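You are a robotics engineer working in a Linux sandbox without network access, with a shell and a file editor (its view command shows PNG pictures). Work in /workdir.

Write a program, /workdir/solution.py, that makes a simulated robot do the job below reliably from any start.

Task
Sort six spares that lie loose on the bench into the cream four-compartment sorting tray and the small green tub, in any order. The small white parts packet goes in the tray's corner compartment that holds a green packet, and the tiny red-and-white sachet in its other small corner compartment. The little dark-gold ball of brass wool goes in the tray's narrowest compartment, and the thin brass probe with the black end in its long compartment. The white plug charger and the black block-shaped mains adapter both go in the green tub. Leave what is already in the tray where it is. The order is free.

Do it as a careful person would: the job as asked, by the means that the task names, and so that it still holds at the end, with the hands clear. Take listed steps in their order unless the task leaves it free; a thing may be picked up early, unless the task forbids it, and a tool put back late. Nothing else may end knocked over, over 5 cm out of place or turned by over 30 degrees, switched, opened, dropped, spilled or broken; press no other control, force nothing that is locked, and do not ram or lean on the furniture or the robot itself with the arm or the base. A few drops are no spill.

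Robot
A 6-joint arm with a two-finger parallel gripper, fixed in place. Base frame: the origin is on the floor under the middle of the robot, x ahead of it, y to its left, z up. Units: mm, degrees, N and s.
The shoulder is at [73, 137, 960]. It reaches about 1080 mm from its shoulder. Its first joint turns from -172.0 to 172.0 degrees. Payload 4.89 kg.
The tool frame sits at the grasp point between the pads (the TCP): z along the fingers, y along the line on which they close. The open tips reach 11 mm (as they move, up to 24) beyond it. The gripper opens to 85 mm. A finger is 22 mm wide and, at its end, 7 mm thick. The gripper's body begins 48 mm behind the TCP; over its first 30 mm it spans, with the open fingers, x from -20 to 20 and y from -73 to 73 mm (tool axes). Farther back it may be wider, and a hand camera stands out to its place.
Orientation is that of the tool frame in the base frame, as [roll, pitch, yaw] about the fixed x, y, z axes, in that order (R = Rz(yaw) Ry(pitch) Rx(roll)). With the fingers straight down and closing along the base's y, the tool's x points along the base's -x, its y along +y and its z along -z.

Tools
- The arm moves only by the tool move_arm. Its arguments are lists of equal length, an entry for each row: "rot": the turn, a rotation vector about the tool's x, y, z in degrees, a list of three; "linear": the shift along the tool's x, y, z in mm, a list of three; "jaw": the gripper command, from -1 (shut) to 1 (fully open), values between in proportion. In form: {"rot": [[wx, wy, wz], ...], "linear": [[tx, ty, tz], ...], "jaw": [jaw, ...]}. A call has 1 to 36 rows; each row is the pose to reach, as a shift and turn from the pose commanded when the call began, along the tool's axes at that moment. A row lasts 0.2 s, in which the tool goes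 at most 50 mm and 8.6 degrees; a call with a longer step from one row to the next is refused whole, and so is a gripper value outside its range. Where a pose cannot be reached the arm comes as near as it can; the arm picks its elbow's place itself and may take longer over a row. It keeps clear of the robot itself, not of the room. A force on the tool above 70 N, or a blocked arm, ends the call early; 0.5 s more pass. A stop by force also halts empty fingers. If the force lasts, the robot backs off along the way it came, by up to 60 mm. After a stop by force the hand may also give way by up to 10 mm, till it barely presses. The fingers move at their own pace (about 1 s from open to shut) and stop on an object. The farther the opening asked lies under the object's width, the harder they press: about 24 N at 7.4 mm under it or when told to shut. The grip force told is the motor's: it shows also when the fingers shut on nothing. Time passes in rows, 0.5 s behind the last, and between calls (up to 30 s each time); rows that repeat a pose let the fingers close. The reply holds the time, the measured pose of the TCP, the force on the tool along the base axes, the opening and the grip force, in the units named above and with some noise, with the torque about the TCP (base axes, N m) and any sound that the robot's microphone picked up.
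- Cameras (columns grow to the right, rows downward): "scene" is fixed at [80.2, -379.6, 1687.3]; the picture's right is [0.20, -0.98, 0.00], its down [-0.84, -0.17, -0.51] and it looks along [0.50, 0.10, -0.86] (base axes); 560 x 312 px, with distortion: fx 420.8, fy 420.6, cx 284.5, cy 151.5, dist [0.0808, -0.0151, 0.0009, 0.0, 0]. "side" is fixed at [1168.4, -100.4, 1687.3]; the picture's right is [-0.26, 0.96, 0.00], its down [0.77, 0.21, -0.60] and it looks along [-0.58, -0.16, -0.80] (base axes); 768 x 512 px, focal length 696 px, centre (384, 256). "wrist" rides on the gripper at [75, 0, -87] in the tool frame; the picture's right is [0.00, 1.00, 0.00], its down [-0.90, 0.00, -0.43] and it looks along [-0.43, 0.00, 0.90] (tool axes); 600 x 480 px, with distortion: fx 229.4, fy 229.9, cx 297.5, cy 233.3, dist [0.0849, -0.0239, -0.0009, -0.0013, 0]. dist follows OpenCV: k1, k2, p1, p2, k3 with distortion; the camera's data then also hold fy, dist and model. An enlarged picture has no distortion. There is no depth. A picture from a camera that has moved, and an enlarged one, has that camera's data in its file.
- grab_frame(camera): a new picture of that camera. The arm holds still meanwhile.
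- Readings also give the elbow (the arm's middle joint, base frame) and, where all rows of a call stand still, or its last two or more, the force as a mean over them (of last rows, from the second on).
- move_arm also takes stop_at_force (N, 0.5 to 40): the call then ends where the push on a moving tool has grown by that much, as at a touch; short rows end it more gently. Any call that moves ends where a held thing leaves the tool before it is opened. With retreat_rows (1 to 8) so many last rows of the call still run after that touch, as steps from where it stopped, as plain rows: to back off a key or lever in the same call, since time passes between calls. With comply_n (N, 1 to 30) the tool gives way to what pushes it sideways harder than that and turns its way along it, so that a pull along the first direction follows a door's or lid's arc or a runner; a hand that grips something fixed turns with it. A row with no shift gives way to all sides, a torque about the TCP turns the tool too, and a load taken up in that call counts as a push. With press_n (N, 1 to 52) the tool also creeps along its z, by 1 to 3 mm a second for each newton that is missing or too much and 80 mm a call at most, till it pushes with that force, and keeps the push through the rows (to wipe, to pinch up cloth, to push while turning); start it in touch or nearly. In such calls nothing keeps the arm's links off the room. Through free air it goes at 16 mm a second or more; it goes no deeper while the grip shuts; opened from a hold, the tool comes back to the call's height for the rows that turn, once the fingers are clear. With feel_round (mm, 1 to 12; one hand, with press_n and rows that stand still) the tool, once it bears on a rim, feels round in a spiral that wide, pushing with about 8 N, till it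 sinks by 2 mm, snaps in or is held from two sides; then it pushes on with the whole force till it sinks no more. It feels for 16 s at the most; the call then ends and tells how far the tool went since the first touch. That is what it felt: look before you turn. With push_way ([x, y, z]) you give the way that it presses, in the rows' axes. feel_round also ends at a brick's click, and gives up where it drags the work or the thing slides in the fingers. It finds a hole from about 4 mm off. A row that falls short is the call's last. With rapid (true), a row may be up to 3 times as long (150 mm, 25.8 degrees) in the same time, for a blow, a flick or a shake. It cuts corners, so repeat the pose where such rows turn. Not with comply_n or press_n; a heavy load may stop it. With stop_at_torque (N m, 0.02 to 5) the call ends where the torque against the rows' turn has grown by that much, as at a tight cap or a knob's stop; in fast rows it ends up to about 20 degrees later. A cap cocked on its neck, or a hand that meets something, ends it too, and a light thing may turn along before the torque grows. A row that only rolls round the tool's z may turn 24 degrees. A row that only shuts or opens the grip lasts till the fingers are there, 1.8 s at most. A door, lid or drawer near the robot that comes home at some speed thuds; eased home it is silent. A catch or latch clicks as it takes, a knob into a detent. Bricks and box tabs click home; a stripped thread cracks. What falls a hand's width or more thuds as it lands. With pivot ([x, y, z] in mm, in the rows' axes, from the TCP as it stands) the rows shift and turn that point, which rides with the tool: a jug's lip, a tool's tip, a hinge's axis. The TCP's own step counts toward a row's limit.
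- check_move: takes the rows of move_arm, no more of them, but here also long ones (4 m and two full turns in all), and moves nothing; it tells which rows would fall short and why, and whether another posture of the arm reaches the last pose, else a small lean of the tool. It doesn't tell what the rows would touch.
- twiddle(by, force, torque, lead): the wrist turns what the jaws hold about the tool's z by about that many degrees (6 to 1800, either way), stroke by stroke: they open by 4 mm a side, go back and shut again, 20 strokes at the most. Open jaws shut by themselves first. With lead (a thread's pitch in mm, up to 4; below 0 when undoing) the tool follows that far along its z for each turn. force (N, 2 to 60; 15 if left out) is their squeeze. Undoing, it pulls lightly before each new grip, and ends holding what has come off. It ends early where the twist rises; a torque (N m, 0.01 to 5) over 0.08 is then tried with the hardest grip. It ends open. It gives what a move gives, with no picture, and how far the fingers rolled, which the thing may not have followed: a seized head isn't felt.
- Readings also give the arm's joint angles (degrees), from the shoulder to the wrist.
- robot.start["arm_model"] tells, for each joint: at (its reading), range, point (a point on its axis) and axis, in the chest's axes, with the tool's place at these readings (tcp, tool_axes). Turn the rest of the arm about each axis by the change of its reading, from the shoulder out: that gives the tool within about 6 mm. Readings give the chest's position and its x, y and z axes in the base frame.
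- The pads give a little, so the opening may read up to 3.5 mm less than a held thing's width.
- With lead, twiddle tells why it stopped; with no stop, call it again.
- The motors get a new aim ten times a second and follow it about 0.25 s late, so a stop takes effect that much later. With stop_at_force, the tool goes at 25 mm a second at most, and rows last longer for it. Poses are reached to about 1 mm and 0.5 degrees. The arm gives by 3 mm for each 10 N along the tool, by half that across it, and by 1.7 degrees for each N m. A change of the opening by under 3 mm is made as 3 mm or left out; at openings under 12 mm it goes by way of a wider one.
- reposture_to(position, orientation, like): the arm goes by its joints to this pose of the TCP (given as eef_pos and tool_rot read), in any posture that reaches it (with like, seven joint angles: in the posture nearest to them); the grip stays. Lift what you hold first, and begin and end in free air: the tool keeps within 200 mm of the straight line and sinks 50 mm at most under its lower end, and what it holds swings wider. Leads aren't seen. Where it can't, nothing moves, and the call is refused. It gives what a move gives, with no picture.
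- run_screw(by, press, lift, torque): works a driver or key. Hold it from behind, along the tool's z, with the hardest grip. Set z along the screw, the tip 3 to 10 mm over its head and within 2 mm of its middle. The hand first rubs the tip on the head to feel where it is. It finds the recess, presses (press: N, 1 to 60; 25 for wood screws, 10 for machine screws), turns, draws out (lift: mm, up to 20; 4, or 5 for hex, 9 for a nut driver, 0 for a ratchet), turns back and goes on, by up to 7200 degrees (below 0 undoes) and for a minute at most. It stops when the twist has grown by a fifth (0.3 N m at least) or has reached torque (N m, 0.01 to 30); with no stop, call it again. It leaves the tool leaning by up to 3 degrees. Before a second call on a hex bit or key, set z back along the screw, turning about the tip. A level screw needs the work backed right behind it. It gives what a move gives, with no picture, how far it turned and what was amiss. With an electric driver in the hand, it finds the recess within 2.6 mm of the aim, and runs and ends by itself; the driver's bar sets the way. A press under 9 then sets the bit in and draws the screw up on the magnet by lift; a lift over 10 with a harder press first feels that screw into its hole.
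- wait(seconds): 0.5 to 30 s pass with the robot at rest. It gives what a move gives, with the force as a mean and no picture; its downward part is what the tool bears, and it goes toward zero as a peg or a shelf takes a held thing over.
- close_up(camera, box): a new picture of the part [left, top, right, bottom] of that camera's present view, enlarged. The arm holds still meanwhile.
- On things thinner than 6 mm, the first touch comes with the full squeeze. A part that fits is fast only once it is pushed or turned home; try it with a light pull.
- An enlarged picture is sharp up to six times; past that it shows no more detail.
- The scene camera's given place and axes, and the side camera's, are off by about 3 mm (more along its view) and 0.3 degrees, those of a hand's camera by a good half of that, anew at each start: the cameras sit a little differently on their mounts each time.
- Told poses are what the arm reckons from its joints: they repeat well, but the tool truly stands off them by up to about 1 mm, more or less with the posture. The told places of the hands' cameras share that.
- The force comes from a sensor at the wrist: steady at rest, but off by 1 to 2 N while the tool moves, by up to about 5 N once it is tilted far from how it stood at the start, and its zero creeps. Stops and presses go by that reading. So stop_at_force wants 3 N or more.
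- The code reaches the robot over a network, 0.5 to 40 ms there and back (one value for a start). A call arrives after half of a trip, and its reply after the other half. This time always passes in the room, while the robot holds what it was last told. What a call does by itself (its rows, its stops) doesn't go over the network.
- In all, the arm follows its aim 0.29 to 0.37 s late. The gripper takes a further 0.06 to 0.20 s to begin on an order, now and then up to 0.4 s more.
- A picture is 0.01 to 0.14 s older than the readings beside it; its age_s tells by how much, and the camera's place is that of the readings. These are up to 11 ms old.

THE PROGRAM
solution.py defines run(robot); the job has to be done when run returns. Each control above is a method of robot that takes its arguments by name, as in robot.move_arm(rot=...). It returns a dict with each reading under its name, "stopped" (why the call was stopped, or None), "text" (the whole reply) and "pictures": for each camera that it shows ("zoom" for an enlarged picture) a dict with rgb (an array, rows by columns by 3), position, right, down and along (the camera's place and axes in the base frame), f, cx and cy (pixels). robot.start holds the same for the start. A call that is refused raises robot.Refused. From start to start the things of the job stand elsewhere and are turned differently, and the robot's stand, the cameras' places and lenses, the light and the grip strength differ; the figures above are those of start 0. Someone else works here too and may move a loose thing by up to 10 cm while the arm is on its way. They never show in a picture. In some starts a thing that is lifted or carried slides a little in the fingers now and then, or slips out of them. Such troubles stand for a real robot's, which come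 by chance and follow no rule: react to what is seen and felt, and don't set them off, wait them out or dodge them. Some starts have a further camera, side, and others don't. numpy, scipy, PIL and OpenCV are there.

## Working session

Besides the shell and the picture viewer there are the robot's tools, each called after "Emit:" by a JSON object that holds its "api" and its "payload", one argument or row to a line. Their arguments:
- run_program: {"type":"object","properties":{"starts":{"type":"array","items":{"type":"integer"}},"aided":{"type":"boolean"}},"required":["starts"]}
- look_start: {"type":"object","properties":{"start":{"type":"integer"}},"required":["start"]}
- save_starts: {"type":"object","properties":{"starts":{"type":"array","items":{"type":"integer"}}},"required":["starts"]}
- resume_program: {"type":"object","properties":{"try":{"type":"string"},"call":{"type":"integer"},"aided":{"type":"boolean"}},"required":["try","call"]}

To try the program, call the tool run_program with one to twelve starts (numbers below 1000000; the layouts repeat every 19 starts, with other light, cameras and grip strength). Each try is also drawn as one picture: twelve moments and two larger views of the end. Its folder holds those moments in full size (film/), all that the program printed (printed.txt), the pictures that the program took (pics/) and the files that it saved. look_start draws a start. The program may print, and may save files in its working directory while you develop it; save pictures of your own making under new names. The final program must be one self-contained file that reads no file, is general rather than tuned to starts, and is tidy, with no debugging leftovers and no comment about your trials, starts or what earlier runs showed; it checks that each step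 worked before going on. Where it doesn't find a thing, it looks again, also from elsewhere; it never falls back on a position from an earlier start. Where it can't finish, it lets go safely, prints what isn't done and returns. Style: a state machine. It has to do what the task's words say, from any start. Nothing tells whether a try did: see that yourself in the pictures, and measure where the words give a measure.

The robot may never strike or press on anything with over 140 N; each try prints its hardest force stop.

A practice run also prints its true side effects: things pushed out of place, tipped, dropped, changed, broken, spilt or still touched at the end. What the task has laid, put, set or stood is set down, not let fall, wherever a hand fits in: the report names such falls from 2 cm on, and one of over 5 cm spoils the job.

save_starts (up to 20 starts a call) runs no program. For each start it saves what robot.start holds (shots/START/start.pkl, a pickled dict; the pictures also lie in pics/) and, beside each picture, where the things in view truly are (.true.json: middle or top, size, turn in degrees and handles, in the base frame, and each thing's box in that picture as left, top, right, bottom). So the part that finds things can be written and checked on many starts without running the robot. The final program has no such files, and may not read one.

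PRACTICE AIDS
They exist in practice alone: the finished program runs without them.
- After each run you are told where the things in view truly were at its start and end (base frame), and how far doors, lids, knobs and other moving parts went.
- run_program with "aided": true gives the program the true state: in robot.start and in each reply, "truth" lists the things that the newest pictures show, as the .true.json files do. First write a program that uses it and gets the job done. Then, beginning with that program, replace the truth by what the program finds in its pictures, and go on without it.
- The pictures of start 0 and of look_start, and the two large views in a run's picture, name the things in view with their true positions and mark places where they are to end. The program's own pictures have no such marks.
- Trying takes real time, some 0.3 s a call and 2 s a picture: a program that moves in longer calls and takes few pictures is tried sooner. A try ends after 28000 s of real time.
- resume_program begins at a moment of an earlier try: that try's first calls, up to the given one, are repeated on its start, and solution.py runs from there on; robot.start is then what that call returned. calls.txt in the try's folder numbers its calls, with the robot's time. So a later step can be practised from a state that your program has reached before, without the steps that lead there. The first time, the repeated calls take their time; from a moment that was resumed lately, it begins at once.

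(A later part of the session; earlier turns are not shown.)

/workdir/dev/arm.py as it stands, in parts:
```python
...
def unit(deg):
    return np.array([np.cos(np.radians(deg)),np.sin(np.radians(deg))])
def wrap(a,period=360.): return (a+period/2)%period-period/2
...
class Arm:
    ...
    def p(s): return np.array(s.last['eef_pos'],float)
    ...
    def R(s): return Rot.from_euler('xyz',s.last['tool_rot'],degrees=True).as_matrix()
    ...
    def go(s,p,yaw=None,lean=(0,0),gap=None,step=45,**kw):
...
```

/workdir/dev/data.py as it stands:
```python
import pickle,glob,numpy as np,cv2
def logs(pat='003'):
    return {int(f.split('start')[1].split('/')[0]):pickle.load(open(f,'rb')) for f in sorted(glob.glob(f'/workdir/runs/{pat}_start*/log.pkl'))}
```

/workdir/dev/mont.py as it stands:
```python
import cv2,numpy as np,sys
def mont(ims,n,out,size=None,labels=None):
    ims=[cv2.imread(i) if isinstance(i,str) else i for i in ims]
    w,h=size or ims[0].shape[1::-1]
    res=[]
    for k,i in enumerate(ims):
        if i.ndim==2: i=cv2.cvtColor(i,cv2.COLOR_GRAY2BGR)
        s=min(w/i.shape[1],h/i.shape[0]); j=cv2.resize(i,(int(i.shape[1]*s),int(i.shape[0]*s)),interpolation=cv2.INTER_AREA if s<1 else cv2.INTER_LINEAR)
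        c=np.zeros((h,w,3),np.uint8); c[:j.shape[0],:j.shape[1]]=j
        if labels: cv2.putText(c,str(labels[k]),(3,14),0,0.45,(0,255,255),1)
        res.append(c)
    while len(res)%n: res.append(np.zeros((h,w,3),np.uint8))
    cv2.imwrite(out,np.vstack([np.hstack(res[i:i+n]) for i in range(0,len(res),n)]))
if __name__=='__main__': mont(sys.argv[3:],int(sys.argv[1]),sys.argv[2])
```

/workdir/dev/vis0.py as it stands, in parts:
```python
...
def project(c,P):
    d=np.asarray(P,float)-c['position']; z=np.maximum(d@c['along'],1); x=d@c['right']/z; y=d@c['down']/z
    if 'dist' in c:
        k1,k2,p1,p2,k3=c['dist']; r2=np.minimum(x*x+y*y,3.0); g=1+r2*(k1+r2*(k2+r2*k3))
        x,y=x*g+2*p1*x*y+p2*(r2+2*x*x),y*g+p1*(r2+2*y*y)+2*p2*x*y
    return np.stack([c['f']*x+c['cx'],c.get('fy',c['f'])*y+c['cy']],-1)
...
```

View /tmp/a.png

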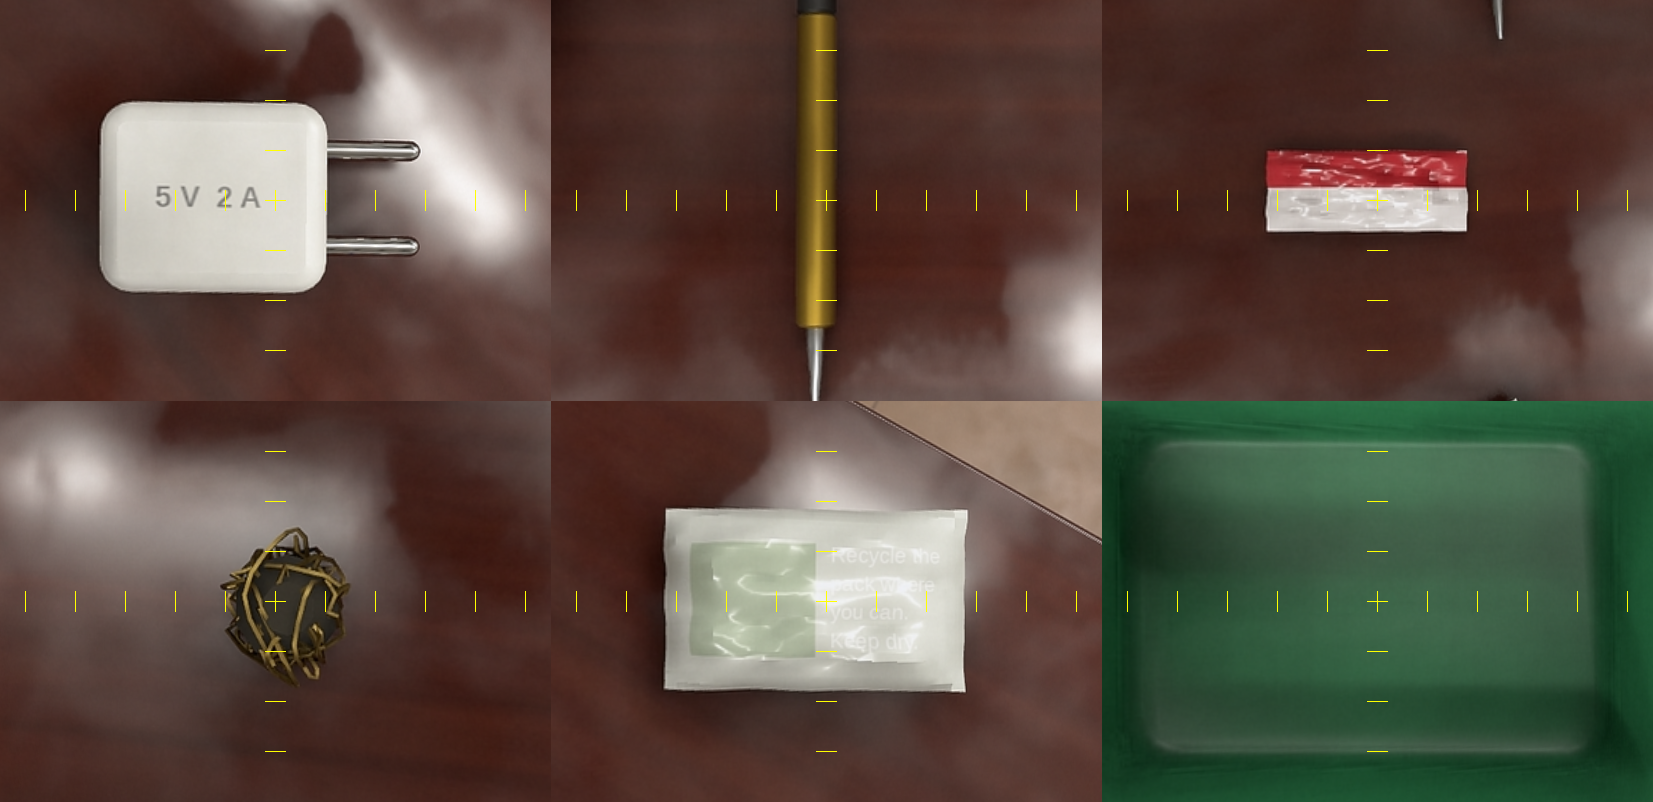

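```bash
cd /workdir
cat dev/arm.py > solution.py; cat >> solution.py <<'E'
def run(robot):
    a=Arm(robot); T={t['name']:t for t in robot.start['truth']}; log=[]
    def shot(tag,box=None,cam='wrist'):
        r=robot.grab_frame(camera=cam) if box is None else robot.close_up(camera=cam,box=box)
        T.update({t['name']:t for t in r['truth']})
        log.append(dict(tag=tag,pic=list(r['pictures'].values())[0],truth=dict(T),pose=(a.p,a.R))); return r
    def side(tag,P,h=50):
        c=robot.start['pictures']['side']; d=np.array(P)-c['position']; u,v=np.array([d@c['right'],d@c['down']])/(d@c['along'])*c['f']+[c['cx'],c['cy']]
        shot(tag,[int(u-h*1.3),int(v-h),int(u+h*1.3),int(v+h)],'side')
    def say(t,r): print(t,r['eef_pos'],r['ft_force'],r['finger_gap'],r['finger_force'],(r['stopped'] or '')[:40],[k for k in r if 'sound' in k or 'hear' in k])
    for g in (85,50,37,17,0):
        a.go([700,-150,900],0,(35,0),gap=g); a.go(a.p,0,(35,0)); side('grip%d'%g,a.p-a.R[:,2]*25,70)
    m=np.array(T['front middle compartment']['top'][:2]); u,v=unit(36),unit(126); c=m+2*u-40*v
    for tag,P,y in (('rim',c+102*v-70*u,36),('div',c-29.5*u+50*v,36),('floor',c+60*v-70*u,36)):
        a.go([*P,830],y); a.go([*P,812 if tag!='floor' else 785],y); say(tag,a.go([*P,770],y,step=1.3,stop_at_force=3)); a.go([*P,830],y)
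    tub=np.array(T['green tub']['top'][:2]); e=unit(45)
    def pick(P,y,gap,z):
        a.go([*a.p[:2],840]); a.go([*P,840],y,gap=gap); a.go([*P,z+15],y); say('down',a.go([*P,z],y,step=3,stop_at_force=4))
        say('shut',a.go(a.p,y,gap=0)); say('up',a.go([*P,830],y))
    t=T['mains adapter']; pick(np.array(t['centre'][:2]),-30+wrap(t['yaw']+30,180),50,780)
    P=tub+17*e; a.go([*P,830],-45); shot('held'); a.go([*P,795],-45); say('set',a.go([*P,776],-45,step=1,stop_at_force=4))
    say('open',a.go(a.p,gap=39)); a.go([*P,830]); shot('adapter');print(T['mains adapter'])
    P=tub-14*e; a.go([*P,830],gap=0); a.go([*P,783],step=4,stop_at_force=4); say('nudge',a.go([*(tub+4*e),783],step=1.5,stop_at_force=4)); a.go([*P,790]); a.go([*P,850],gap=60); shot('nudged')
    print((np.array(T['mains adapter']['centre'][:2])-tub)@e,T['green tub'])
    t=T['plug charger']; y=-30+wrap(t['yaw']+30,180); sgn=np.sign(unit(y)@unit(t['yaw']))
    pick(np.array(t['centre'][:2])-5*unit(t['yaw']),y,50,781)
    y=45 if sgn>0 else -135; lean=24*e
    P=tub-25*e; a.go([*P,840],y,lean); shot('held2'); side('tilt',[*tub,790]); a.go([*P,808],y,lean); say('set',a.go([*P,780],y,lean,step=1,stop_at_force=4)); side('tilt2',[*tub,790]); print(T['plug charger'])
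    say('open',a.go(a.p,y,lean,gap=41)); a.go(a.p-a.R[:,2]*50,y,lean); a.go([*(tub+60*unit(-45)),860],-45,gap=85); shot('end',[150,0,450,240]); side('end',[*tub,770])
    for n in ('plug charger','mains adapter','green tub'): print({k:v for k,v in T[n].items() if k not in('box','size')})
    pickle.dump(log,open('log.pkl','wb'))
E
```

```text
(no output)
```

Emit:
{"api": "run_program", "payload": {
  "starts": [0],
  "aided": true
}}

```text
start 0: the program ran to its end; ended at 99 s after 63 calls; force stops 0; side effects: none; picture: runs/004_start0/film.png
truly, at the start (base frame, mm): plug charger middle [569.0, -257.0, 762.0], turned 151.0 degrees; green tub top [813.0, -106.0, 752.0], turned -135.0 degrees; mains adapter middle [489.0, -175.0, 763.0], turned -136.0 degrees; brass wool ball middle [474.0, -274.0, 760.0], turned -133.0 degrees; front middle compartment top [696.0, -500.0, 752.0], turned -144.0 degrees; brass probe middle [690.0, -209.0, 754.0], turned -135.0 degrees; long back compartment top [755.0, -577.0, 752.0], turned -144.0 degrees; paste sachet middle [472.0, -337.0, 752.0], turned 29.0 degrees; front left compartment top [753.0, -458.0, 752.0], turned -144.0 degrees; narrow parts packet middle [402.0, -299.0, 759.0], turned -9.0 degrees; front right compartment top [640.0, -541.0, 752.0], turned -144.0 degrees; good parts tub middle [813.0, -106.0, 770.0], turned -135.0 degrees
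truly, at the end (base frame, mm): plug charger middle [804.0, -113.0, 772.0], turned 44.0 degrees; green tub top [817.0, -103.0, 752.0], turned -135.0 degrees; mains adapter middle [836.0, -81.0, 765.0], turned 135.0 degrees; brass wool ball middle [474.0, -274.0, 760.0], turned -133.0 degrees; front middle compartment top [696.0, -500.0, 752.0], turned -144.0 degrees; brass probe middle [690.0, -209.0, 754.0], turned -135.0 degrees; long back compartment top [755.0, -577.0, 752.0], turned -144.0 degrees; paste sachet middle [472.0, -337.0, 752.0], turned 29.0 degrees; front left compartment top [753.0, -458.0, 752.0], turned -144.0 degrees; narrow parts packet middle [402.0, -299.0, 759.0], turned -9.0 degrees; front right compartment top [640.0, -541.0, 752.0], turned -144.0 degrees; good parts tub middle [817.0, -103.0, 770.0], turned -135.0 degrees; SIM tray middle [889.0, -232.0, 751.0], turned -75.0 degrees; front carton flap middle [998.0, -87.0, 839.0], turned to 172.0 degrees (shut 0.0, open 190.0); SIM tray middle [876.0, -262.0, 755.0], turned -65.0 degrees; charging board middle [867.0, -272.0, 754.0], turned -115.0 degrees
truly, parts that move: front carton flap turns from 0 (shut) to 190 (open) degrees: 172 at the start, 172 to 172 on the way, 172 at the end
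rim [604.5, -490.2, 798.7] [0.7, 0.0, 0.5] 0.0 14.3 stopped in row 13: the force on the tool []
div [667.7, -508.7, 794.6] [0.4, 0.2, 0.2] 0.0 13.6 stopped in row 17: the force on the tool []
floor [629.1, -524.0, 775.7] [0.9, 0.2, 1.1] 0.0 14.2 stopped in row 11: the force on the tool []
down [489.3, -174.8, 780.1] [-0.4, -0.1, 0.3] 49.5 0.1  []
shut [489.3, -174.9, 780.2] [-0.8, -0.1, 0.6] 34.6 23.3  []
up [488.0, -174.7, 829.8] [0.2, 0.3, -0.9] 34.6 23.4  []
set [825.2, -94.2, 781.9] [0.5, 0.3, 1.0] 34.6 23.5 stopped in row 17: the force on the tool []
open [825.1, -94.1, 781.9] [0.7, 0.9, 0.2] 39.3 0.1  []
{'name': 'mains adapter', 'centre': [826.0, -92.0, 765.0], 'size': [50.0, 35.0, 26.0], 'yaw': 135.0, 'tilt': 0, 'foot_top_z': [752.0, 778.0]}
nudge [816.1, -103.0, 783.4] [-0.3, 0.2, -0.1] 0.0 19.0  []
34.64823227814083 {'name': 'green tub', 'top': [818.0, -102.0, 752.0], 'size': [84.0, 54.0], 'yaw': -134.0}
down [574.1, -259.1, 780.9] [0.3, 0.1, -0.1] 50.5 0.0  []
shut [574.1, -259.1, 781.1] [0.2, 0.2, 0.3] 36.0 23.8  []
up [573.0, -259.5, 830.1] [0.3, 0.7, -0.5] 36.0 23.6  []
set [795.7, -123.3, 789.6] [-0.2, 0.4, -0.4] 36.0 23.4 stopped in row 23: the force on the tool []
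{'name': 'plug charger', 'centre': [805.0, -114.0, 775.0], 'size': [62.0, 36.0, 24.0], 'yaw': 45.0, 'tilt': 24, 'foot_top_z': [751.0, 799.0]}
open [795.7, -123.3, 789.7] [-0.8, 0.4, -0.4] 40.9 0.1  []
{'name': 'plug charger', 'centre': [804.0, -113.0, 772.0], 'yaw': 44.0, 'tilt': 17, 'foot_top_z': [752.0, 792.0]}
{'name': 'mains adapter', 'centre': [836.0, -81.0, 765.0], 'yaw': 135.0, 'tilt': 0, 'foot_top_z': [752.0, 778.0]}
{'name': 'green tub', 'top': [817.0, -103.0, 752.0], 'yaw': -135.0}
```

```bash
cd /workdir/dev; python3 -c "
from data import *; from vis0 import *; from mont import mont
l=logs('004')[0]; ims=[]
for e in l[:5]:
    p,R=e['pose']; Y,Z=np.meshgrid(np.arange(-75,75,.4),np.arange(-100,40,.4)); P=p+Y[...,None]*R[:,1]+Z[...,None]*R[:,2]
    m=project(e['pic'],P).astype(np.float32); im=cv2.remap(e['pic']['rgb'],m[...,0],m[...,1],1)[...,::-1]; im=(255*(im/255.)**.6).astype(np.uint8).copy()
    for y in range(-70,71,10):
        for z in range(-100,40,10): cv2.circle(im,(int((y+75)/.4),int((z+100)/.4)),1,(0,255,255) if y and z else (0,0,255),-1)
    ims.append(im)
    print(R[:,0]@e['pic']['along'])
ims+=[e['pic']['rgb'][...,::-1].copy() for e in l[5:]]
mont(ims,5,'/tmp/a.png',size=(375,350),labels=[e['tag'] for e in l])"
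```

```text
0.9319540644217937
0.9318398794639983
0.9321819743147842
0.9320651947017453
0.9324084493755229
```

View /tmp/a.png

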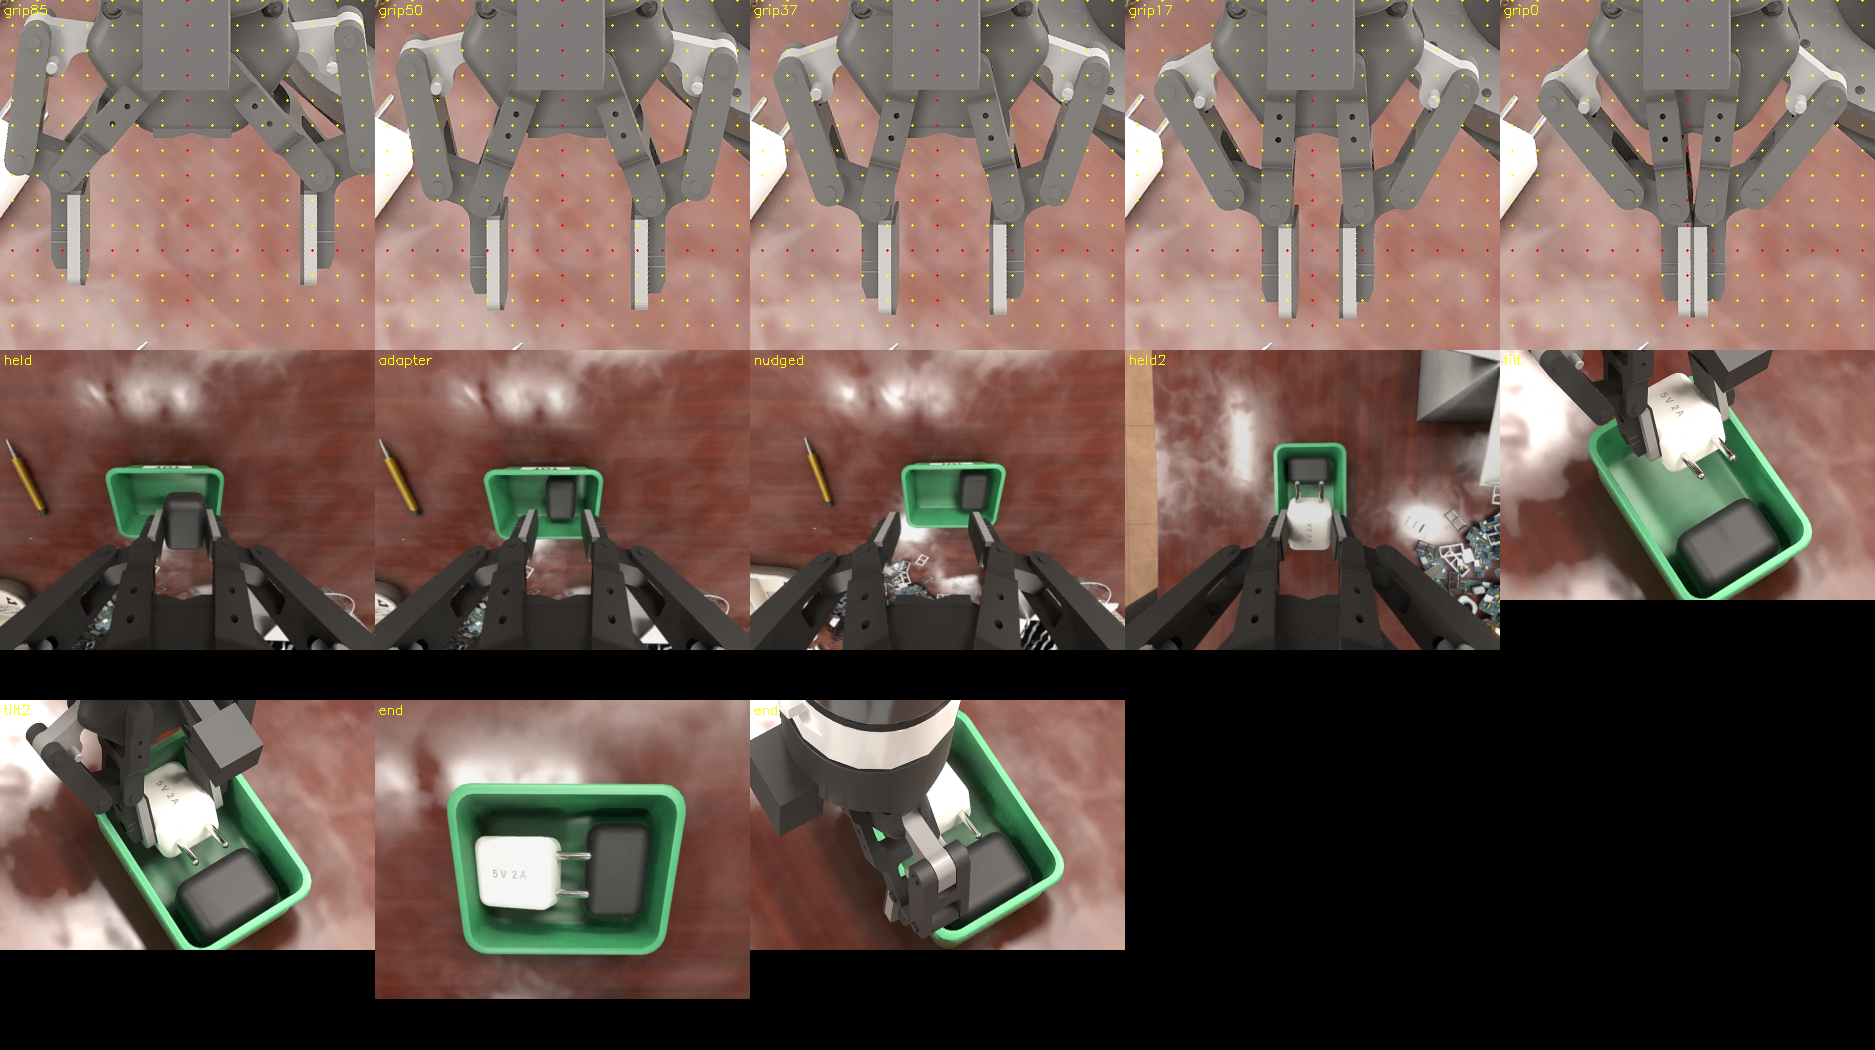

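```bash
cd /workdir
cat > dev/p1_head.py <<'E'
"""Sorts six loose spares into the four-compartment tray and the green tub.

Everything is found with the hand camera, by fitting the known outline of each
thing to a colour cue. A state machine (class Job) takes the spares one by one:
look, grasp, carry, set down, check. Units: mm, degrees, N; base frame.
"""
from dataclasses import dataclass, replace

import cv2
import numpy as np
from scipy.spatial.transform import Rotation

BENCH = 750.0           # height of the bench top
FLOOR = BENCH + 2.0     # height of the floors of the tray and the tub


# ---------------------------------------------------------------- geometry

def unit(angle):
    """The level unit vector at this angle from the x axis."""
    return np.stack([np.cos(np.radians(angle)), np.sin(np.radians(angle))], -1)


def axes(angle):
    """Rows: the x and y axes of a level frame that is turned by this angle."""
    return np.array([unit(angle), unit(angle + 90)])


def bearing(vector):
    return float(np.degrees(np.arctan2(vector[1], vector[0])))


def wrap(angle, period=360.0):
    return (angle + period / 2) % period - period / 2


def at_height(xy, z):
    xy = np.asarray(xy, float)
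    return np.concatenate([xy, np.broadcast_to(z, xy.shape[:-1])[..., None]], -1)


def grid(xs, ys):
    return np.stack(np.meshgrid(xs, ys), -1).astype(float)


def box_distance(points, half, radius=0.0):
    """Signed distance from a centred, rounded rectangle; negative inside."""
    over = np.abs(points) - half + radius
    return np.linalg.norm(np.maximum(over, 0), axis=-1) + np.minimum(over.max(-1), 0) - radius


def rounded_outline(length, width, radius, count=12):
    """Points on a rounded rectangle and their normals, each as [side, point, xy]."""
    points, normals = [], []
    for side in range(4):
        out, along = (length / 2, width / 2) if side % 2 == 0 else (width / 2, length / 2)
        arc = unit(np.r_[-33.0, -15.0, np.zeros(count), 15.0, 33.0])
        spread = np.r_[-1, -1, np.linspace(-0.9, 0.9, count), 1, 1] * (along - radius)
        core = np.c_[np.full(count + 4, out - radius), spread]
        points.append((core + radius * arc) @ axes(90 * side))
        normals.append(arc @ axes(90 * side))
    return np.array(points), np.array(normals)


E
cat > dev/p2_see.py <<'E'
# ---------------------------------------------------------------- things

def hues(rgb):
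    """How much redder than green, and greener than blue, as log ratios."""
    logs = np.log(rgb + 4.0)
    return logs[..., 0] - logs[..., 1], logs[..., 1] - logs[..., 2]


def whiteness(rgb):
    return np.clip(np.log(rgb[..., 2] + 4.0) - 2.5 * np.abs(hues(rgb)[0] + 0.02), 3.0, None)


def blackness(rgb):
    return np.clip(-0.5 * np.log(rgb[..., 1] + 4.0) - 2 * np.abs(hues(rgb)[0]), -3.0, -1.9)


def redness(rgb):
    red, green, blue = np.moveaxis(rgb, -1, 0)
    return np.clip((red - green - 2 * np.maximum(green - blue, 0)) / 100, 0.2, None)


def goldness(rgb):
    warm, yellow = hues(rgb)
    return np.clip(yellow - 0.7 * np.abs(warm - 0.25), -0.05, 0.8)


def greenness(rgb):
    return np.clip(-hues(rgb)[0], -0.3, 0.6)


@dataclass(frozen=True)
class Kind:
    """What a thing looks like."""
    sizes: tuple        # length, width and height for each way it can lie
    corner: float       # radius of the outline's corners
    bevel: float        # its widest part lies this far inside its top and bottom
    cue: object         # colour measure that is high on the thing
    contrast: float     # step in the cue that counts as a clear edge
    colour: tuple       # ranges of its two hues and of its green level
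    share: float        # least share of its top that has this colour
    taper: float = 0.0  # how much its foot is set in from its rim
    fuzz: float = 0.0   # how ragged its outline is


KINDS = {
    "tray": Kind(((246.5, 210.5, 25),), 35, 0, whiteness, 0.3,
                 ((-0.06, 0.16), (-0.06, 0.18), (95, 300)), 0.5, taper=12),
    "tub": Kind(((107, 77, 40),), 12, 0, greenness, 0.25,
                ((-3, -0.15), (-0.1, 1.5), (20, 300)), 0.1, taper=6),
    "adapter": Kind(((50, 35, 26), (50, 26, 35), (35, 26, 50)), 8, 7, blackness, 0.2,
                    ((-0.14, 0.1), (-0.12, 0.12), (20, 125)), 0.75),
    "charger": Kind(((43, 36, 24), (43, 24, 36)), 6, 5, whiteness, 0.25,
                    ((-0.045, 0.07), (-0.07, 0.06), (130, 300)), 0.8),
    "packet": Kind(((60, 36, 17),), 1, 8.5, whiteness, 0.2,
                   ((-0.14, 0.06), (-0.06, 0.18), (110, 300)), 0.75),
    # The sachet is found by its red half, and the probe by its brass barrel.
    "sachet": Kind(((40, 8, 5),), 0.5, 2.5, redness, 0.2,
                   ((0.35, 3), (-0.5, 0.15), (10, 190)), 0.5),
    "probe": Kind(((62, 8, 8),), 0.5, 4, goldness, 0.15,
                  ((0.08, 0.5), (0.35, 3), (40, 240)), 0.6),
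    "ball": Kind(((24, 24, 21),), 12, 10.5, goldness, 0.1,
                 ((0.03, 0.45), (0.12, 1.3), (25, 140)), 0.7, fuzz=2.0),
}
SPARES = ("adapter", "charger", "packet", "sachet", "probe", "ball")
PRONG_LENGTH, PRONG_OFFSET = 19.0, 9.5
PROBE_ENDS = 18.0       # how far the probe's tip and end may stand out of its barrel


@dataclass(frozen=True)
class Thing:
    """Where a thing lies. The charger's yaw points along its prongs."""
    name: str
    xy: np.ndarray
    yaw: float
    size: tuple
    base: float = BENCH
    score: float = 0.0

    def to_base(self, points):
        return np.asarray(points, float) @ axes(self.yaw) + self.xy

    def to_own(self, points):
        return (np.asarray(points, float) - self.xy) @ axes(self.yaw).T


# ---------------------------------------------------------------- seeing

class View:
    """A white-balanced picture of the hand camera that knows where the hand hides it."""

    def __init__(self, picture, white, shift, holding):
        self.camera = picture
        self.position = np.asarray(picture["position"], float) + shift
        self.axes = np.array([picture["right"], picture["down"], picture["along"]], float)
        self.rgb = np.minimum(picture["rgb"] / white, 255 / white.max()).astype(np.float32)
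        self.holding = holding
        self.cues = {}

    def grain(self, xy):
        """Millimetres per pixel on the bench at this place."""
        return np.linalg.norm(at_height(xy, BENCH) - self.position) / self.camera["f"]

    def cue(self, kind):
        if (kind.cue, kind.fuzz) not in self.cues:
            blur = max(0.7, kind.fuzz / self.grain(self.position[:2]))
            self.cues[kind.cue, kind.fuzz] = kind.cue(cv2.GaussianBlur(self.rgb, (0, 0), blur))
        return self.cues[kind.cue, kind.fuzz]

    def sample(self, image, points):
        """The image's values at these points of the room, and which of them are in sight."""
        camera = self.camera
        x, y, depth = np.moveaxis((points - self.position) @ self.axes.T, -1, 0)
        x, y = x / np.maximum(depth, 1), y / np.maximum(depth, 1)
        seen = y < 0.075 + 0.5 * np.maximum(np.abs(x) - 0.55, 0)
        if self.holding:
            seen &= (np.abs(x) > 0.25) | (y < -0.25)
        if camera.get("dist") is not None:
            k1, k2, p1, p2, k3 = camera["dist"]
            r2 = np.minimum(x * x + y * y, 3.0)
            gain = 1 + r2 * (k1 + r2 * (k2 + r2 * k3))
            x, y = (x * gain + 2 * p1 * x * y + p2 * (r2 + 2 * x * x),
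                    y * gain + 2 * p2 * x * y + p1 * (r2 + 2 * y * y))
        column = camera["f"] * x + camera["cx"] - 0.5
        row = camera.get("fy", camera["f"]) * y + camera["cy"] - 0.5
        seen &= (column > 0) & (row > 0) & (column < image.shape[1] - 1) & (row < image.shape[0] - 1)
        maps = [m.reshape(-1, m.shape[-1]).astype(np.float32) for m in (column, row)]
        values = cv2.remap(image, *maps, cv2.INTER_LINEAR, borderMode=cv2.BORDER_REPLICATE)
        return values.reshape(seen.shape + image.shape[2:]), seen

    def colours(self, thing, points, height):
        """The colours at these points of a thing's own frame."""
        return self.sample(self.rgb, at_height(thing.to_base(points), thing.base + height))[0]


def silhouette(view, thing):
    """A thing's outline as this view has it: own xy, normals and heights."""
    kind = KINDS[thing.name]
    length, width, height = thing.size
    top, normals = rounded_outline(length, width, min(kind.corner, width / 2))
    foot = top - kind.taper * normals
    levels = thing.base + height - kind.bevel, thing.base + kind.bevel
    eye = thing.to_own(view.position[:2])
    reach = [((ring - eye) * normals).sum(-1) / (view.position[2] - level)
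             for ring, level in zip((top, foot), levels)]
    upper = reach[0] >= reach[1]
    return np.where(upper[..., None], top, foot), normals, np.where(upper, *levels)


def edge_steps(view, thing, moves, span):
    """The cue's fall across the outline, in units of a clear edge, for each trial move."""
    kind = KINDS[thing.name]
    points, normals, heights = silhouette(view, thing)
    across = np.stack([points - min(span, thing.size[1] / 2) * normals, points + span * normals])
    spots = across[..., 0] + 1j * across[..., 1]
    turns = np.exp(1j * np.radians(thing.yaw + moves[:, 2]))
    places = (thing.xy + moves[:, :2]) @ [1, 1j]
    spots = spots * turns.reshape(-1, 1, 1, 1, 1)[:, 0] + places.reshape(-1, 1, 1, 1)
    values, seen = view.sample(view.cue(kind), at_height(np.stack([spots.real, spots.imag], -1), heights))
    seen = seen.all(1)
    return (values[:, 0] - values[:, 1]) / kind.contrast * seen, seen


def fit(view, thing, whole=True):
    """Moves a thing's outline on to its edges in the view and scores how well it lies on them.

    With whole, every side has to show; else only the part that is in sight counts.
    """
    kind = KINDS[thing.name]
    finest = max(0.8, 1.3 * view.grain(thing.xy), 1.5 * kind.fuzz)
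    trials = np.stack(np.meshgrid(*[np.arange(-2.0, 3.0)] * 3), -1).reshape(-1, 3)
    trials = trials[np.argsort(np.abs(trials).sum(1), kind="stable")]
    for step in (3.0, 1.5, 0.7, 0.3):
        moves = trials * [step, step, np.degrees(2 * step / thing.size[0])]
        steps, seen = edge_steps(view, thing, moves, max(finest, step))
        merit = np.arcsinh(steps).sum((1, 2)) / (seen.sum((1, 2)) + 4)
        best = moves[np.argmax(merit)]
        thing = replace(thing, xy=thing.xy + best[:2], yaw=thing.yaw + best[2])
    steps, seen = edge_steps(view, thing, np.zeros((1, 3)), finest + 0.8)
    sides, seen = np.tanh(np.maximum(steps[0], 0)).sum(1), seen[0]
    if whole:
        score = (sides.mean() + sides.min()) / 2 / seen.shape[1]
    else:
        score = sides.sum() / max(seen.sum(), 0.25 * seen.size)
    return replace(thing, score=float(score))


def likely_places(view, name, centre, radius, base, count):
    """The places within a radius where the cue stands out most in the thing's shape."""
    kind = KINDS[name]
    length, width, height = kind.sizes[0]
    cell = float(np.clip(width / 10, 1.3, 4.0))
    border = max(4.0, width / 8)
    ticks = np.arange(-radius - length, radius + length, cell)
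    offsets = grid(ticks, ticks)
    plan, seen = view.sample(view.cue(kind), at_height(centre + offsets, base + 0.7 * height))
    wanted = seen & (np.linalg.norm(offsets, axis=-1) < radius)
    if not wanted.any():
        return []
    plan[~seen] = np.median(plan[seen])
    half = int((np.hypot(length, width) / 2 + border) / cell) + 1
    rows, columns = np.nonzero(wanted)
    crop = np.s_[max(rows.min() - half, 0):rows.max() + half, max(columns.min() - half, 0):columns.max() + half]
    plan, wanted, offsets = plan[crop], wanted[crop], offsets[crop]
    stencil = grid(*[np.arange(-half, half + 1) * cell] * 2)
    yaws = np.arange(0, 180, 7.5 if max(length / width, length / 40) > 4 else 15 if length > width else 180)
    answers = []
    for yaw in yaws:
        distance = box_distance(stencil @ axes(yaw).T, np.array([length, width]) / 2, kind.corner)
        inside, around = (distance < 0) & (distance > -2 * border - 12), (distance >= 0) & (distance < border)
        answers.append(cv2.filter2D(plan, -1, inside / inside.sum() - around / around.sum()))
    answer = np.where(wanted, np.max(answers, 0), -np.inf)
    places = []
    while len(places) < count and answer.max() > 0.2 * kind.contrast:
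        peak = np.unravel_index(np.argmax(answer), answer.shape)
        places.append((centre + offsets[peak], yaws[np.argmax([a[peak] for a in answers])]))
        answer[np.linalg.norm(offsets - offsets[peak], axis=-1) < 0.4 * length] = -np.inf
    return places


def has_colour(view, thing):
    kind = KINDS[thing.name]
    length, width, height = thing.size
    patch = grid(np.linspace(-0.38, 0.38, 15) * length, np.linspace(-0.32, 0.32, 9) * width)
    rgb = view.colours(thing, patch, height - kind.bevel / 2)
    if kind.fuzz:
        rgb = cv2.blur(rgb, (5, 3))
    within = [(low < value) & (value < high) for value, (low, high) in zip((*hues(rgb), rgb[..., 1]), kind.colour)]
    return np.all(within, 0).mean() >= kind.share


def with_white_half(view, stripe):
    """The whole sachet, if a white stripe lies beside this red one."""
    for side in (-1, 1):
        rgb = view.colours(stripe, grid(np.linspace(-16, 16, 9), side * np.linspace(6.5, 9.5, 3)), 3)
        beyond = view.colours(stripe, grid(np.linspace(-16, 16, 9), -side * np.linspace(6.5, 9.5, 3)), 3)
        white = np.median(whiteness(rgb))
        if white > 4.6 and white > np.median(whiteness(beyond)):
            return replace(stripe, xy=stripe.to_base([0, 4 * side]), size=(40, 16, 5))
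    return None


def facing_prongs(view, body):
    """The charger with its yaw along the prongs: at their end two thin lines stand out."""
    _, width, height = body.size
    prongs = [(s * PRONG_OFFSET, height / 2) if width > height else (0, height / 2 + s * PRONG_OFFSET)
              for s in (-1, 1)]
    strengths = []
    for end in (1, -1):
        lines = []
        for offset, level in prongs:
            patch = grid(end * (body.size[0] / 2 + np.linspace(6, 15, 8)), offset + np.linspace(-5, 5, 21))
            profile = np.median(np.log(view.colours(body, patch, level) + 4), 1)
            lines.append(np.abs(profile - np.linspace(profile[0], profile[-1], 21)).mean())
        strengths.append(min(lines))
    return body if strengths[0] >= strengths[1] else replace(body, yaw=body.yaw + 180)


def find(view, name, centre, radius, base=BENCH, least=0.6, whole=True):
    """Every sighting of a thing within a radius of a place, the best first."""
    kind = KINDS[name]
    sightings = []
    for xy, yaw in likely_places(view, name, np.asarray(centre, float), radius, base, 3 + int(radius / 120)):
        fits = []
        for size in kind.sizes:
            fits.append(fit(view, Thing(name, xy, yaw, size, base), whole))
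            if fits[-1].score > 0.9 or fits[0].score < 0.2:
                break
        thing = max(fits, key=lambda each: each.score + 0.05 * (each.size == kind.sizes[0]))
        if thing.score < least or not has_colour(view, thing):
            continue
        if name == "sachet":
            thing = with_white_half(view, thing)
        elif name == "charger":
            thing = facing_prongs(view, thing)
        if thing is not None:
            sightings.append(thing)
    return sorted(sightings, key=lambda each: -each.score)


def white_balance(picture):
    """The camera's colour cast, from the gripper's nearly neutral body at the picture's foot."""
    rows, columns = picture["rgb"].shape[:2]
    body = picture["rgb"][int(0.88 * rows):int(0.98 * rows), int(0.4 * columns):int(0.6 * columns)]
    tint = body.reshape(-1, 3).mean(0) / [1.045, 1.0, 0.97]
    return tint / tint[1]


E
sed -i 's/turns.reshape(-1, 1, 1, 1, 1)\[:, 0\]/turns.reshape(-1, 1, 1, 1)/' dev/p2_see.py
cat > dev/t_see.py <<'E'
import sys,time
from data import *
exec(open('p1_head.py').read()+open('p2_see.py').read())
TN={'charger':'plug charger','adapter':'mains adapter','probe':'brass probe','ball':'brass wool ball','sachet':'paste sachet','packet':'narrow parts packet'}
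def true(T,n):
    if n=='tub': return np.array(T['green tub']['top'][:2]),T['green tub']['yaw']
    if n=='tray': return np.array(T['front middle compartment']['top'][:2])+2*unit(36)-40*unit(126),36
    t=T[TN[n]]; c=np.array(t['centre'][:2]); y=t['yaw']
    if n=='charger': c=c-9.5*unit(y)
    if n=='probe': y+=90; c=c+5*unit(y)
    return c,y
if __name__=='__main__':
  L=logs()
  for s,l in L.items():
    T=l[-1]['truth']; w=white_balance(l[0]['pic']); t0=time.time(); out={n:[] for n in KINDS}
    for e in l[:4]:
        v=View(e['pic'],w,0,False)
        for n in KINDS:
            c,y=true(T,n)
            for f in find(v,n,v.position[:2],480,least=.45,whole=n!='tray'):
                d=np.linalg.norm(f.xy-c); out[n].append('%.2f'%f.score+('' if d<8 else '!%d'%d if d<30 else '!(%d,%d)'%tuple(f.xy)))
    print(s,'%.1fs'%(time.time()-t0),' | '.join(n+' '+' '.join(o) for n,o in out.items()))
    out={n:[] for n in KINDS}; t0=time.time()
    for e in l[4:]:
        v=View(e['pic'],w,0,False)
        for n in KINDS:
            c,y=true(T,n); mine=e['tag'].startswith(TN.get(n,n))
            if n in('tray','tub') and not mine: continue
            F=find(v,n,v.position[:2],130,least=.4,whole=n!='tray')
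            if mine and not F: out[n].append('MISS')
            for f in F:
                d=np.linalg.norm(f.xy-c); dy=wrap(f.yaw-y,360 if n=='charger' else 180)*(n!='ball')
                if mine or d>8 or abs(dy)>4: out[n].append('%.2f'%f.score+('/%.0f'%d if d<8 else '!%d'%d)+('' if abs(dy)<2 else 'y%d'%dy)+('' if f.size[2]==KINDS[n].sizes[0][2] else 'S'))
    print('    %.1fs'%(time.time()-t0),' | '.join(n+' '+' '.join(o) for n,o in out.items()))
E
cd dev; python3 t_see.py
```

```text
20 8.6s tray  | tub  | adapter 1.00 0.55!(498,-395) 0.51 0.54!9 | charger 1.00 0.69 0.57 0.52!(573,-187) 0.50!9 | packet 1.00 0.73!(576,-76) 1.00 0.71!(572,-74) 1.00 0.49!(565,-573) 1.00 0.45!(580,-575) | sachet 0.99 0.94 0.99 0.83 0.77 1.00 0.45 0.99 | probe 0.63!(219,-520) 1.00 0.51!11 0.93 | ball 0.82!(199,-559) 0.82!(199,-559) 0.82!(259,-487) 0.97 0.94!(742,-117) 0.94!(742,-117) 0.85!(330,-516)
    7.0s tray 0.96/4 0.54!104y-3 0.77/3 0.65!27y89 0.43!112y36 0.70!27y89 | tub MISS MISS | adapter 1.00/2 0.99/3 | charger 0.98/2 1.00/3 | packet 0.78!110 0.56!105y14 0.55!111y5 0.46!108y9 0.99/2 1.00/3 | sachet 1.00/3 1.00/3 | probe 1.00/2 1.00/2 | ball MISS MISS
22 8.3s tray 0.50!10 0.99 0.59!(509,-84) | tub  | adapter 0.99 0.51!(466,-429) 0.55 0.45 0.67!(423,-499) 0.53!(319,-595) | charger 1.00 0.97 0.96 0.82 0.70 0.51 0.54 0.52 0.97 0.84 | packet 0.57!(573,-241) 1.00 0.62!(567,-246) 0.69!(560,-244) 0.75!(567,-237) 0.51!(499,-149) 0.46!(541,-610) | sachet 0.99 0.95 0.55 0.99 0.98 0.92 | probe 0.45!(181,-549) 1.00 0.50!8 0.95 | ball 0.91!(685,-135) 0.82!(241,-522) 0.98 0.96!(683,-129) 0.96!(683,-129) 0.96!(683,-129) 0.95!(704,-151) 0.95!(704,-151) 0.94!(704,-151) 0.95!(706,-154)
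    7.9s tray 0.92/3 0.43!105y-11 0.89/1 0.67!23y89 0.43!144y-63 0.75!23y89 | tub MISS MISS | adapter 0.98/2 0.98/2 | charger 0.42!204y121S 0.99/1 0.97/1 | packet 0.43!390y24 0.41!326y57 1.00/3 1.00/3 | sachet 1.00/3 1.00/2 | probe 0.98/2 1.00/1 | ball 0.72!179 0.72!179 MISS MISS
23 9.0s tray 1.00 0.99 0.47!(560,-769) | tub 0.90 0.45!(658,-503) | adapter 0.66 0.53!(505,-473) 0.51!(517,-449) 0.99 0.52!(529,-461) 0.61!(375,-627) 0.60!(387,-616) | charger 1.00!(636,-66) 1.00 0.99!(640,-61) 0.90 0.58 0.87 0.56 0.52!(642,-53) 0.73 0.57 0.98 0.72 | packet 1.00 0.65!(633,-351) 1.00 0.93!(623,-352) 0.57!(619,-343) 0.83!(622,-337) 0.47!(580,-649) | sachet 1.00 0.99!8 0.99 0.99 0.94!8 1.00 0.99 0.92 1.00 0.99 | probe 0.89 0.46!(203,-639) 0.99 1.00 0.96 | ball 0.88!(282,-573) 0.94!(742,-192) 0.46!(743,-197) 0.80!(348,-609)
    8.1s tray 0.93/2 0.51!102y-3 0.46!99y-41 0.57/5 0.67!28y89 0.66!28y89 | tub MISS MISS | adapter 0.99/2 0.99/2 | charger 0.98/2 MISS 0.49!299y-110 0.45!297y160 | packet 0.41!438y60 0.41!287y21 0.90/2 0.48!14y-29 0.96/3 | sachet 1.00/3 1.00/3 | probe 1.00/2 1.00/2 | ball 1.00/3 1.00/3 1.00/3 1.00/4 0.99/2 0.99/2 0.99/2 0.57!278
26 8.9s tray 0.84 0.70!17 0.48!(521,-729) | tub 0.93 | adapter 0.95 0.52!(461,-433) 0.46!(476,-410) | charger 0.53 0.50 0.99 0.52 | packet 1.00 0.70!(383,-244) 1.00 0.53!15 0.77!(661,-253) 0.50!(524,-610) 0.89!(666,-242) | sachet 1.00 0.98 0.99 0.61 1.00 0.97 0.82 | probe 0.95 0.45!(158,-594) 1.00 0.47!9 0.97 | ball 0.85!(231,-532) 0.80!(163,-605) 0.75!(297,-566)
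    9.2s tray 0.91/3 0.52!107y-3 0.40!85 0.91/3 0.66!23y89 0.48!141y-62 0.75!23y89 | tub MISS MISS | adapter 0.99/2 0.99/3 0.40!9 | charger 0.40!119y-39S 0.98/3 0.99/4 0.49!192y-47S | packet 0.41!298y-88 0.98/3 1.00/3 | sachet 0.98/3 0.91/2 | probe 1.00/3 1.00/3 | ball 1.00/3 1.00/3 1.00/3 1.00/3 0.99/3 0.99/3
27 9.2s tray 0.99 0.51!(573,-160) 0.50!(829,-442) 0.80!(787,-502) 0.56!(841,-416) 0.54!(765,157) 1.00 0.52!(830,-433) | tub 0.72 0.77 0.95 0.93 | adapter 0.63!10 0.97 0.97 0.53!15 | charger  | packet 0.58!(861,-235) | sachet 1.00 1.00 0.97 | probe 1.00 1.00 1.00 0.86!(870,-352) 0.91 0.82!(871,-351) | ball 0.89!(732,-178) 0.88!(743,-189) 0.88!(732,-177) 0.85 0.54!(743,-193) 0.76!(731,-170) 0.54!(732,-169) 0.51!(731,-168) 0.97!(918,-484) 0.89!(853,-344) 0.93!(916,-483) 0.91!(862,-348)
    8.3s tray 0.65/5 0.50!102y-3 0.58!9 0.64!26y89 0.48!105 0.48!114y41 0.91/3 | tub MISS MISS | adapter 0.42!20y60S 0.93/4 0.96/4 | charger 0.98/3 1.00/4 0.43!167y-31 | packet 0.44!164y-57 0.54!160y-58 0.96/4 0.89/4 | sachet 1.00/2 1.00/3 | probe 1.00/3 1.00/3 | ball 0.65!480 0.48!449 1.00/4 1.00/3 0.85!12 0.99/3 0.97/2 0.96/4
33 8.8s tray 1.00 0.64!(572,-147) 0.99 0.50!(591,-731) 0.46!(523,-245) | tub 0.93 | adapter 0.52!(535,-435) 0.62!11 0.46!(546,-412) 0.95!9 | charger 0.94 0.89 0.50!(561,-268) | packet 1.00 0.91!(579,-82) 1.00 0.73!(571,-92) 0.99 0.54!(592,-614) 0.47!(610,-612) | sachet 0.98 0.96 0.99 0.91 1.00 0.99 | probe 0.90 0.51!(230,-602) 0.99 0.97 0.47 | ball 0.95!(772,-154) 0.86!(234,-610) 0.80!(307,-536) 0.47!(350,-461) 0.46!(351,-461) 0.98 0.90!(774,-153) 0.90!(774,-153)
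    7.9s tray 0.90/2 0.49!103y-10 0.40!88y-14 0.73/4 0.67!22y89 0.42!141y-63 0.77!23y89 | tub MISS MISS | adapter 0.99/2 0.99/4 | charger 0.42!340y-177 1.00/3 1.00/4 | packet 0.41!229y-18 0.41!277y72 0.41!170y83 1.00/3 1.00/3 | sachet 0.99/3 0.99/4 | probe 0.69/4 0.80/4 | ball 1.00/2 1.00/2 0.99/2 0.98/5 0.97/5 0.61/6 0.57/5
```

```bash
cd /workdir/dev; python3 - <<'E'
import re
s=open('p2_see.py').read()
a=s.index('    colour: tuple '); b=s.index('    share: float')
s=s[:a]+"    colour: object      # tells from the two hues and the green level whether a spot has its colour\n"+s[b:]
a=s.index('KINDS = {'); b=s.index('SPARES =')
s=s[:a]+'''KINDS = {
    "tray": Kind(((246.5, 210.5, 25),), 35, 0, whiteness, 0.3,
                 lambda a, b, g: (abs(a - 0.05) < 0.11) & (abs(b - 0.06) < 0.12) & (g > 95), 0.5, taper=12),
    "tub": Kind(((107, 77, 40),), 12, 0, greenness, 0.25,
                lambda a, b, g: a < -0.15, 0.1, taper=6),
    "adapter": Kind(((50, 35, 26), (50, 26, 35), (35, 26, 50)), 8, 7, blackness, 0.2,
                    lambda a, b, g: (abs(a + 0.02) < 0.12) & (abs(b) < 0.12) & (g < 125), 0.75),
    "charger": Kind(((43, 36, 24), (43, 24, 36)), 6, 5, whiteness, 0.25,
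                    lambda a, b, g: (abs(a) < 0.08) & (abs(b) < 0.08) & (b - a < 0.08) & (g > 120), 0.8),
    "packet": Kind(((60, 36, 17),), 1, 8.5, whiteness, 0.15,
                   lambda a, b, g: (abs(a + 0.04) < 0.1) & (abs(b - 0.06) < 0.12) & (g > 110), 0.75),
    # The sachet is found by its red half, and the probe by its brass barrel.
    "sachet": Kind(((40, 8, 5),), 0.5, 2.5, redness, 0.2,
                   lambda a, b, g: (a > 0.35) & (b < 0.15), 0.5),
    "probe": Kind(((62, 8, 8),), 0.5, 4, goldness, 0.15,
                  lambda a, b, g: (abs(a - 0.3) < 0.22) & (b > a + 0.05) & (b > 0.3), 0.6),
    "ball": Kind(((24, 24, 21),), 12, 10.5, goldness, 0.08,
                 lambda a, b, g: (a > 0) & (b > a - 0.1) & (b > 0.06) & (g < 160), 0.85, fuzz=2.0),
}
'''+s[b:]
a=s.index('    if kind.fuzz:\n        rgb'); b=s.index('def with_white_half')
s=s[:a]+'    return kind.colour(*hues(rgb), rgb[..., 1]).mean() >= kind.share\n\n\n'+s[b:]
a=s.index('    steps, seen = edge_steps(view, thing, np.zeros((1, 3))'); b=s.index('    if whole:')
s=s[:a]+'''    (near,), (seen,) = edge_steps(view, thing, np.zeros((1, 3)), finest + 0.8)
    (far,), _ = edge_steps(view, thing, np.zeros((1, 3)), 2.2 * (finest + 0.8))
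    sharpness = np.clip(near / np.maximum(0.75 * far, 0.1), 0, 1)
    sides = (np.tanh(np.maximum(near, 0)) * sharpness ** 2).sum(1)
'''+s[b:]
s=s.replace('''    return sorted(sightings, key=lambda each: -each.score)
''','''    sightings.sort(key=lambda each: -each.score)
    return [thing for k, thing in enumerate(sightings)
            if all(np.linalg.norm(thing.xy - better.xy) > 0.6 * thing.size[0] for better in sightings[:k])]
''')
open('p2_see.py','w').write(s)
E
python3 - <<'E'
from t_see import *
L=logs(); l=L[20]; T=l[-1]['truth']; w=white_balance(l[0]['pic'])
for k in (2,8):
    v=View(l[k]['pic'],w,0,False); print(true(T,'tub'))
    for xy,y in likely_places(v,'tub',v.position[:2],300,BENCH,3):
        t=fit(v,Thing('tub',xy,y,(107,77,40))); print(xy,y,t.xy,t.yaw,t.score,has_colour(v,t))
E
```

```text
(array([849.,   0.]), -135.0)
[842.6  -3.1] 45 [850.6   5.1] 45.74966440484407 0.25182849168777466 True
[814.6 -39.1] 60 [822.8 -28.1] 54.538159336136076 0.07662320137023926 True
[850.6  40.9] 60 [861.6  29.9] 60.10709491497772 0.037430811673402786 True
(array([849.,   0.]), -135.0)
[869.7  10.2] 135 [870.9   2.4] 134.89290508502228 0.20362801849842072 True
[829.7  -5.8] 135 [ 8.294e+02 -1.000e-01] 135.10709491497772 0.12547780573368073 True
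[837.7  42.2] 135 [836.5  36.2] 136.71351863964358 0.0958796963095665 True
```

```bash
cd /workdir/dev; python3 - <<'E'
from t_see import *
from mont import mont
L=logs(); l=L[20]; T=l[-1]['truth']; w=white_balance(l[0]['pic']); ims=[]
for k in (2,8):
    v=View(l[k]['pic'],w,0,False)
    P=at_height(np.array([849,0])+grid(np.arange(-100,100,.7),np.arange(-100,100,.7)),790)
    a,_=v.sample(v.rgb,P); c,s=v.sample(v.cue(KINDS['tub']),P); ims+=[a[...,::-1].astype(np.uint8).copy(),((c+.3)*280*s).astype(np.uint8)]
mont(ims,4,'/tmp/a.png')
E
```

```text
(no output)
```

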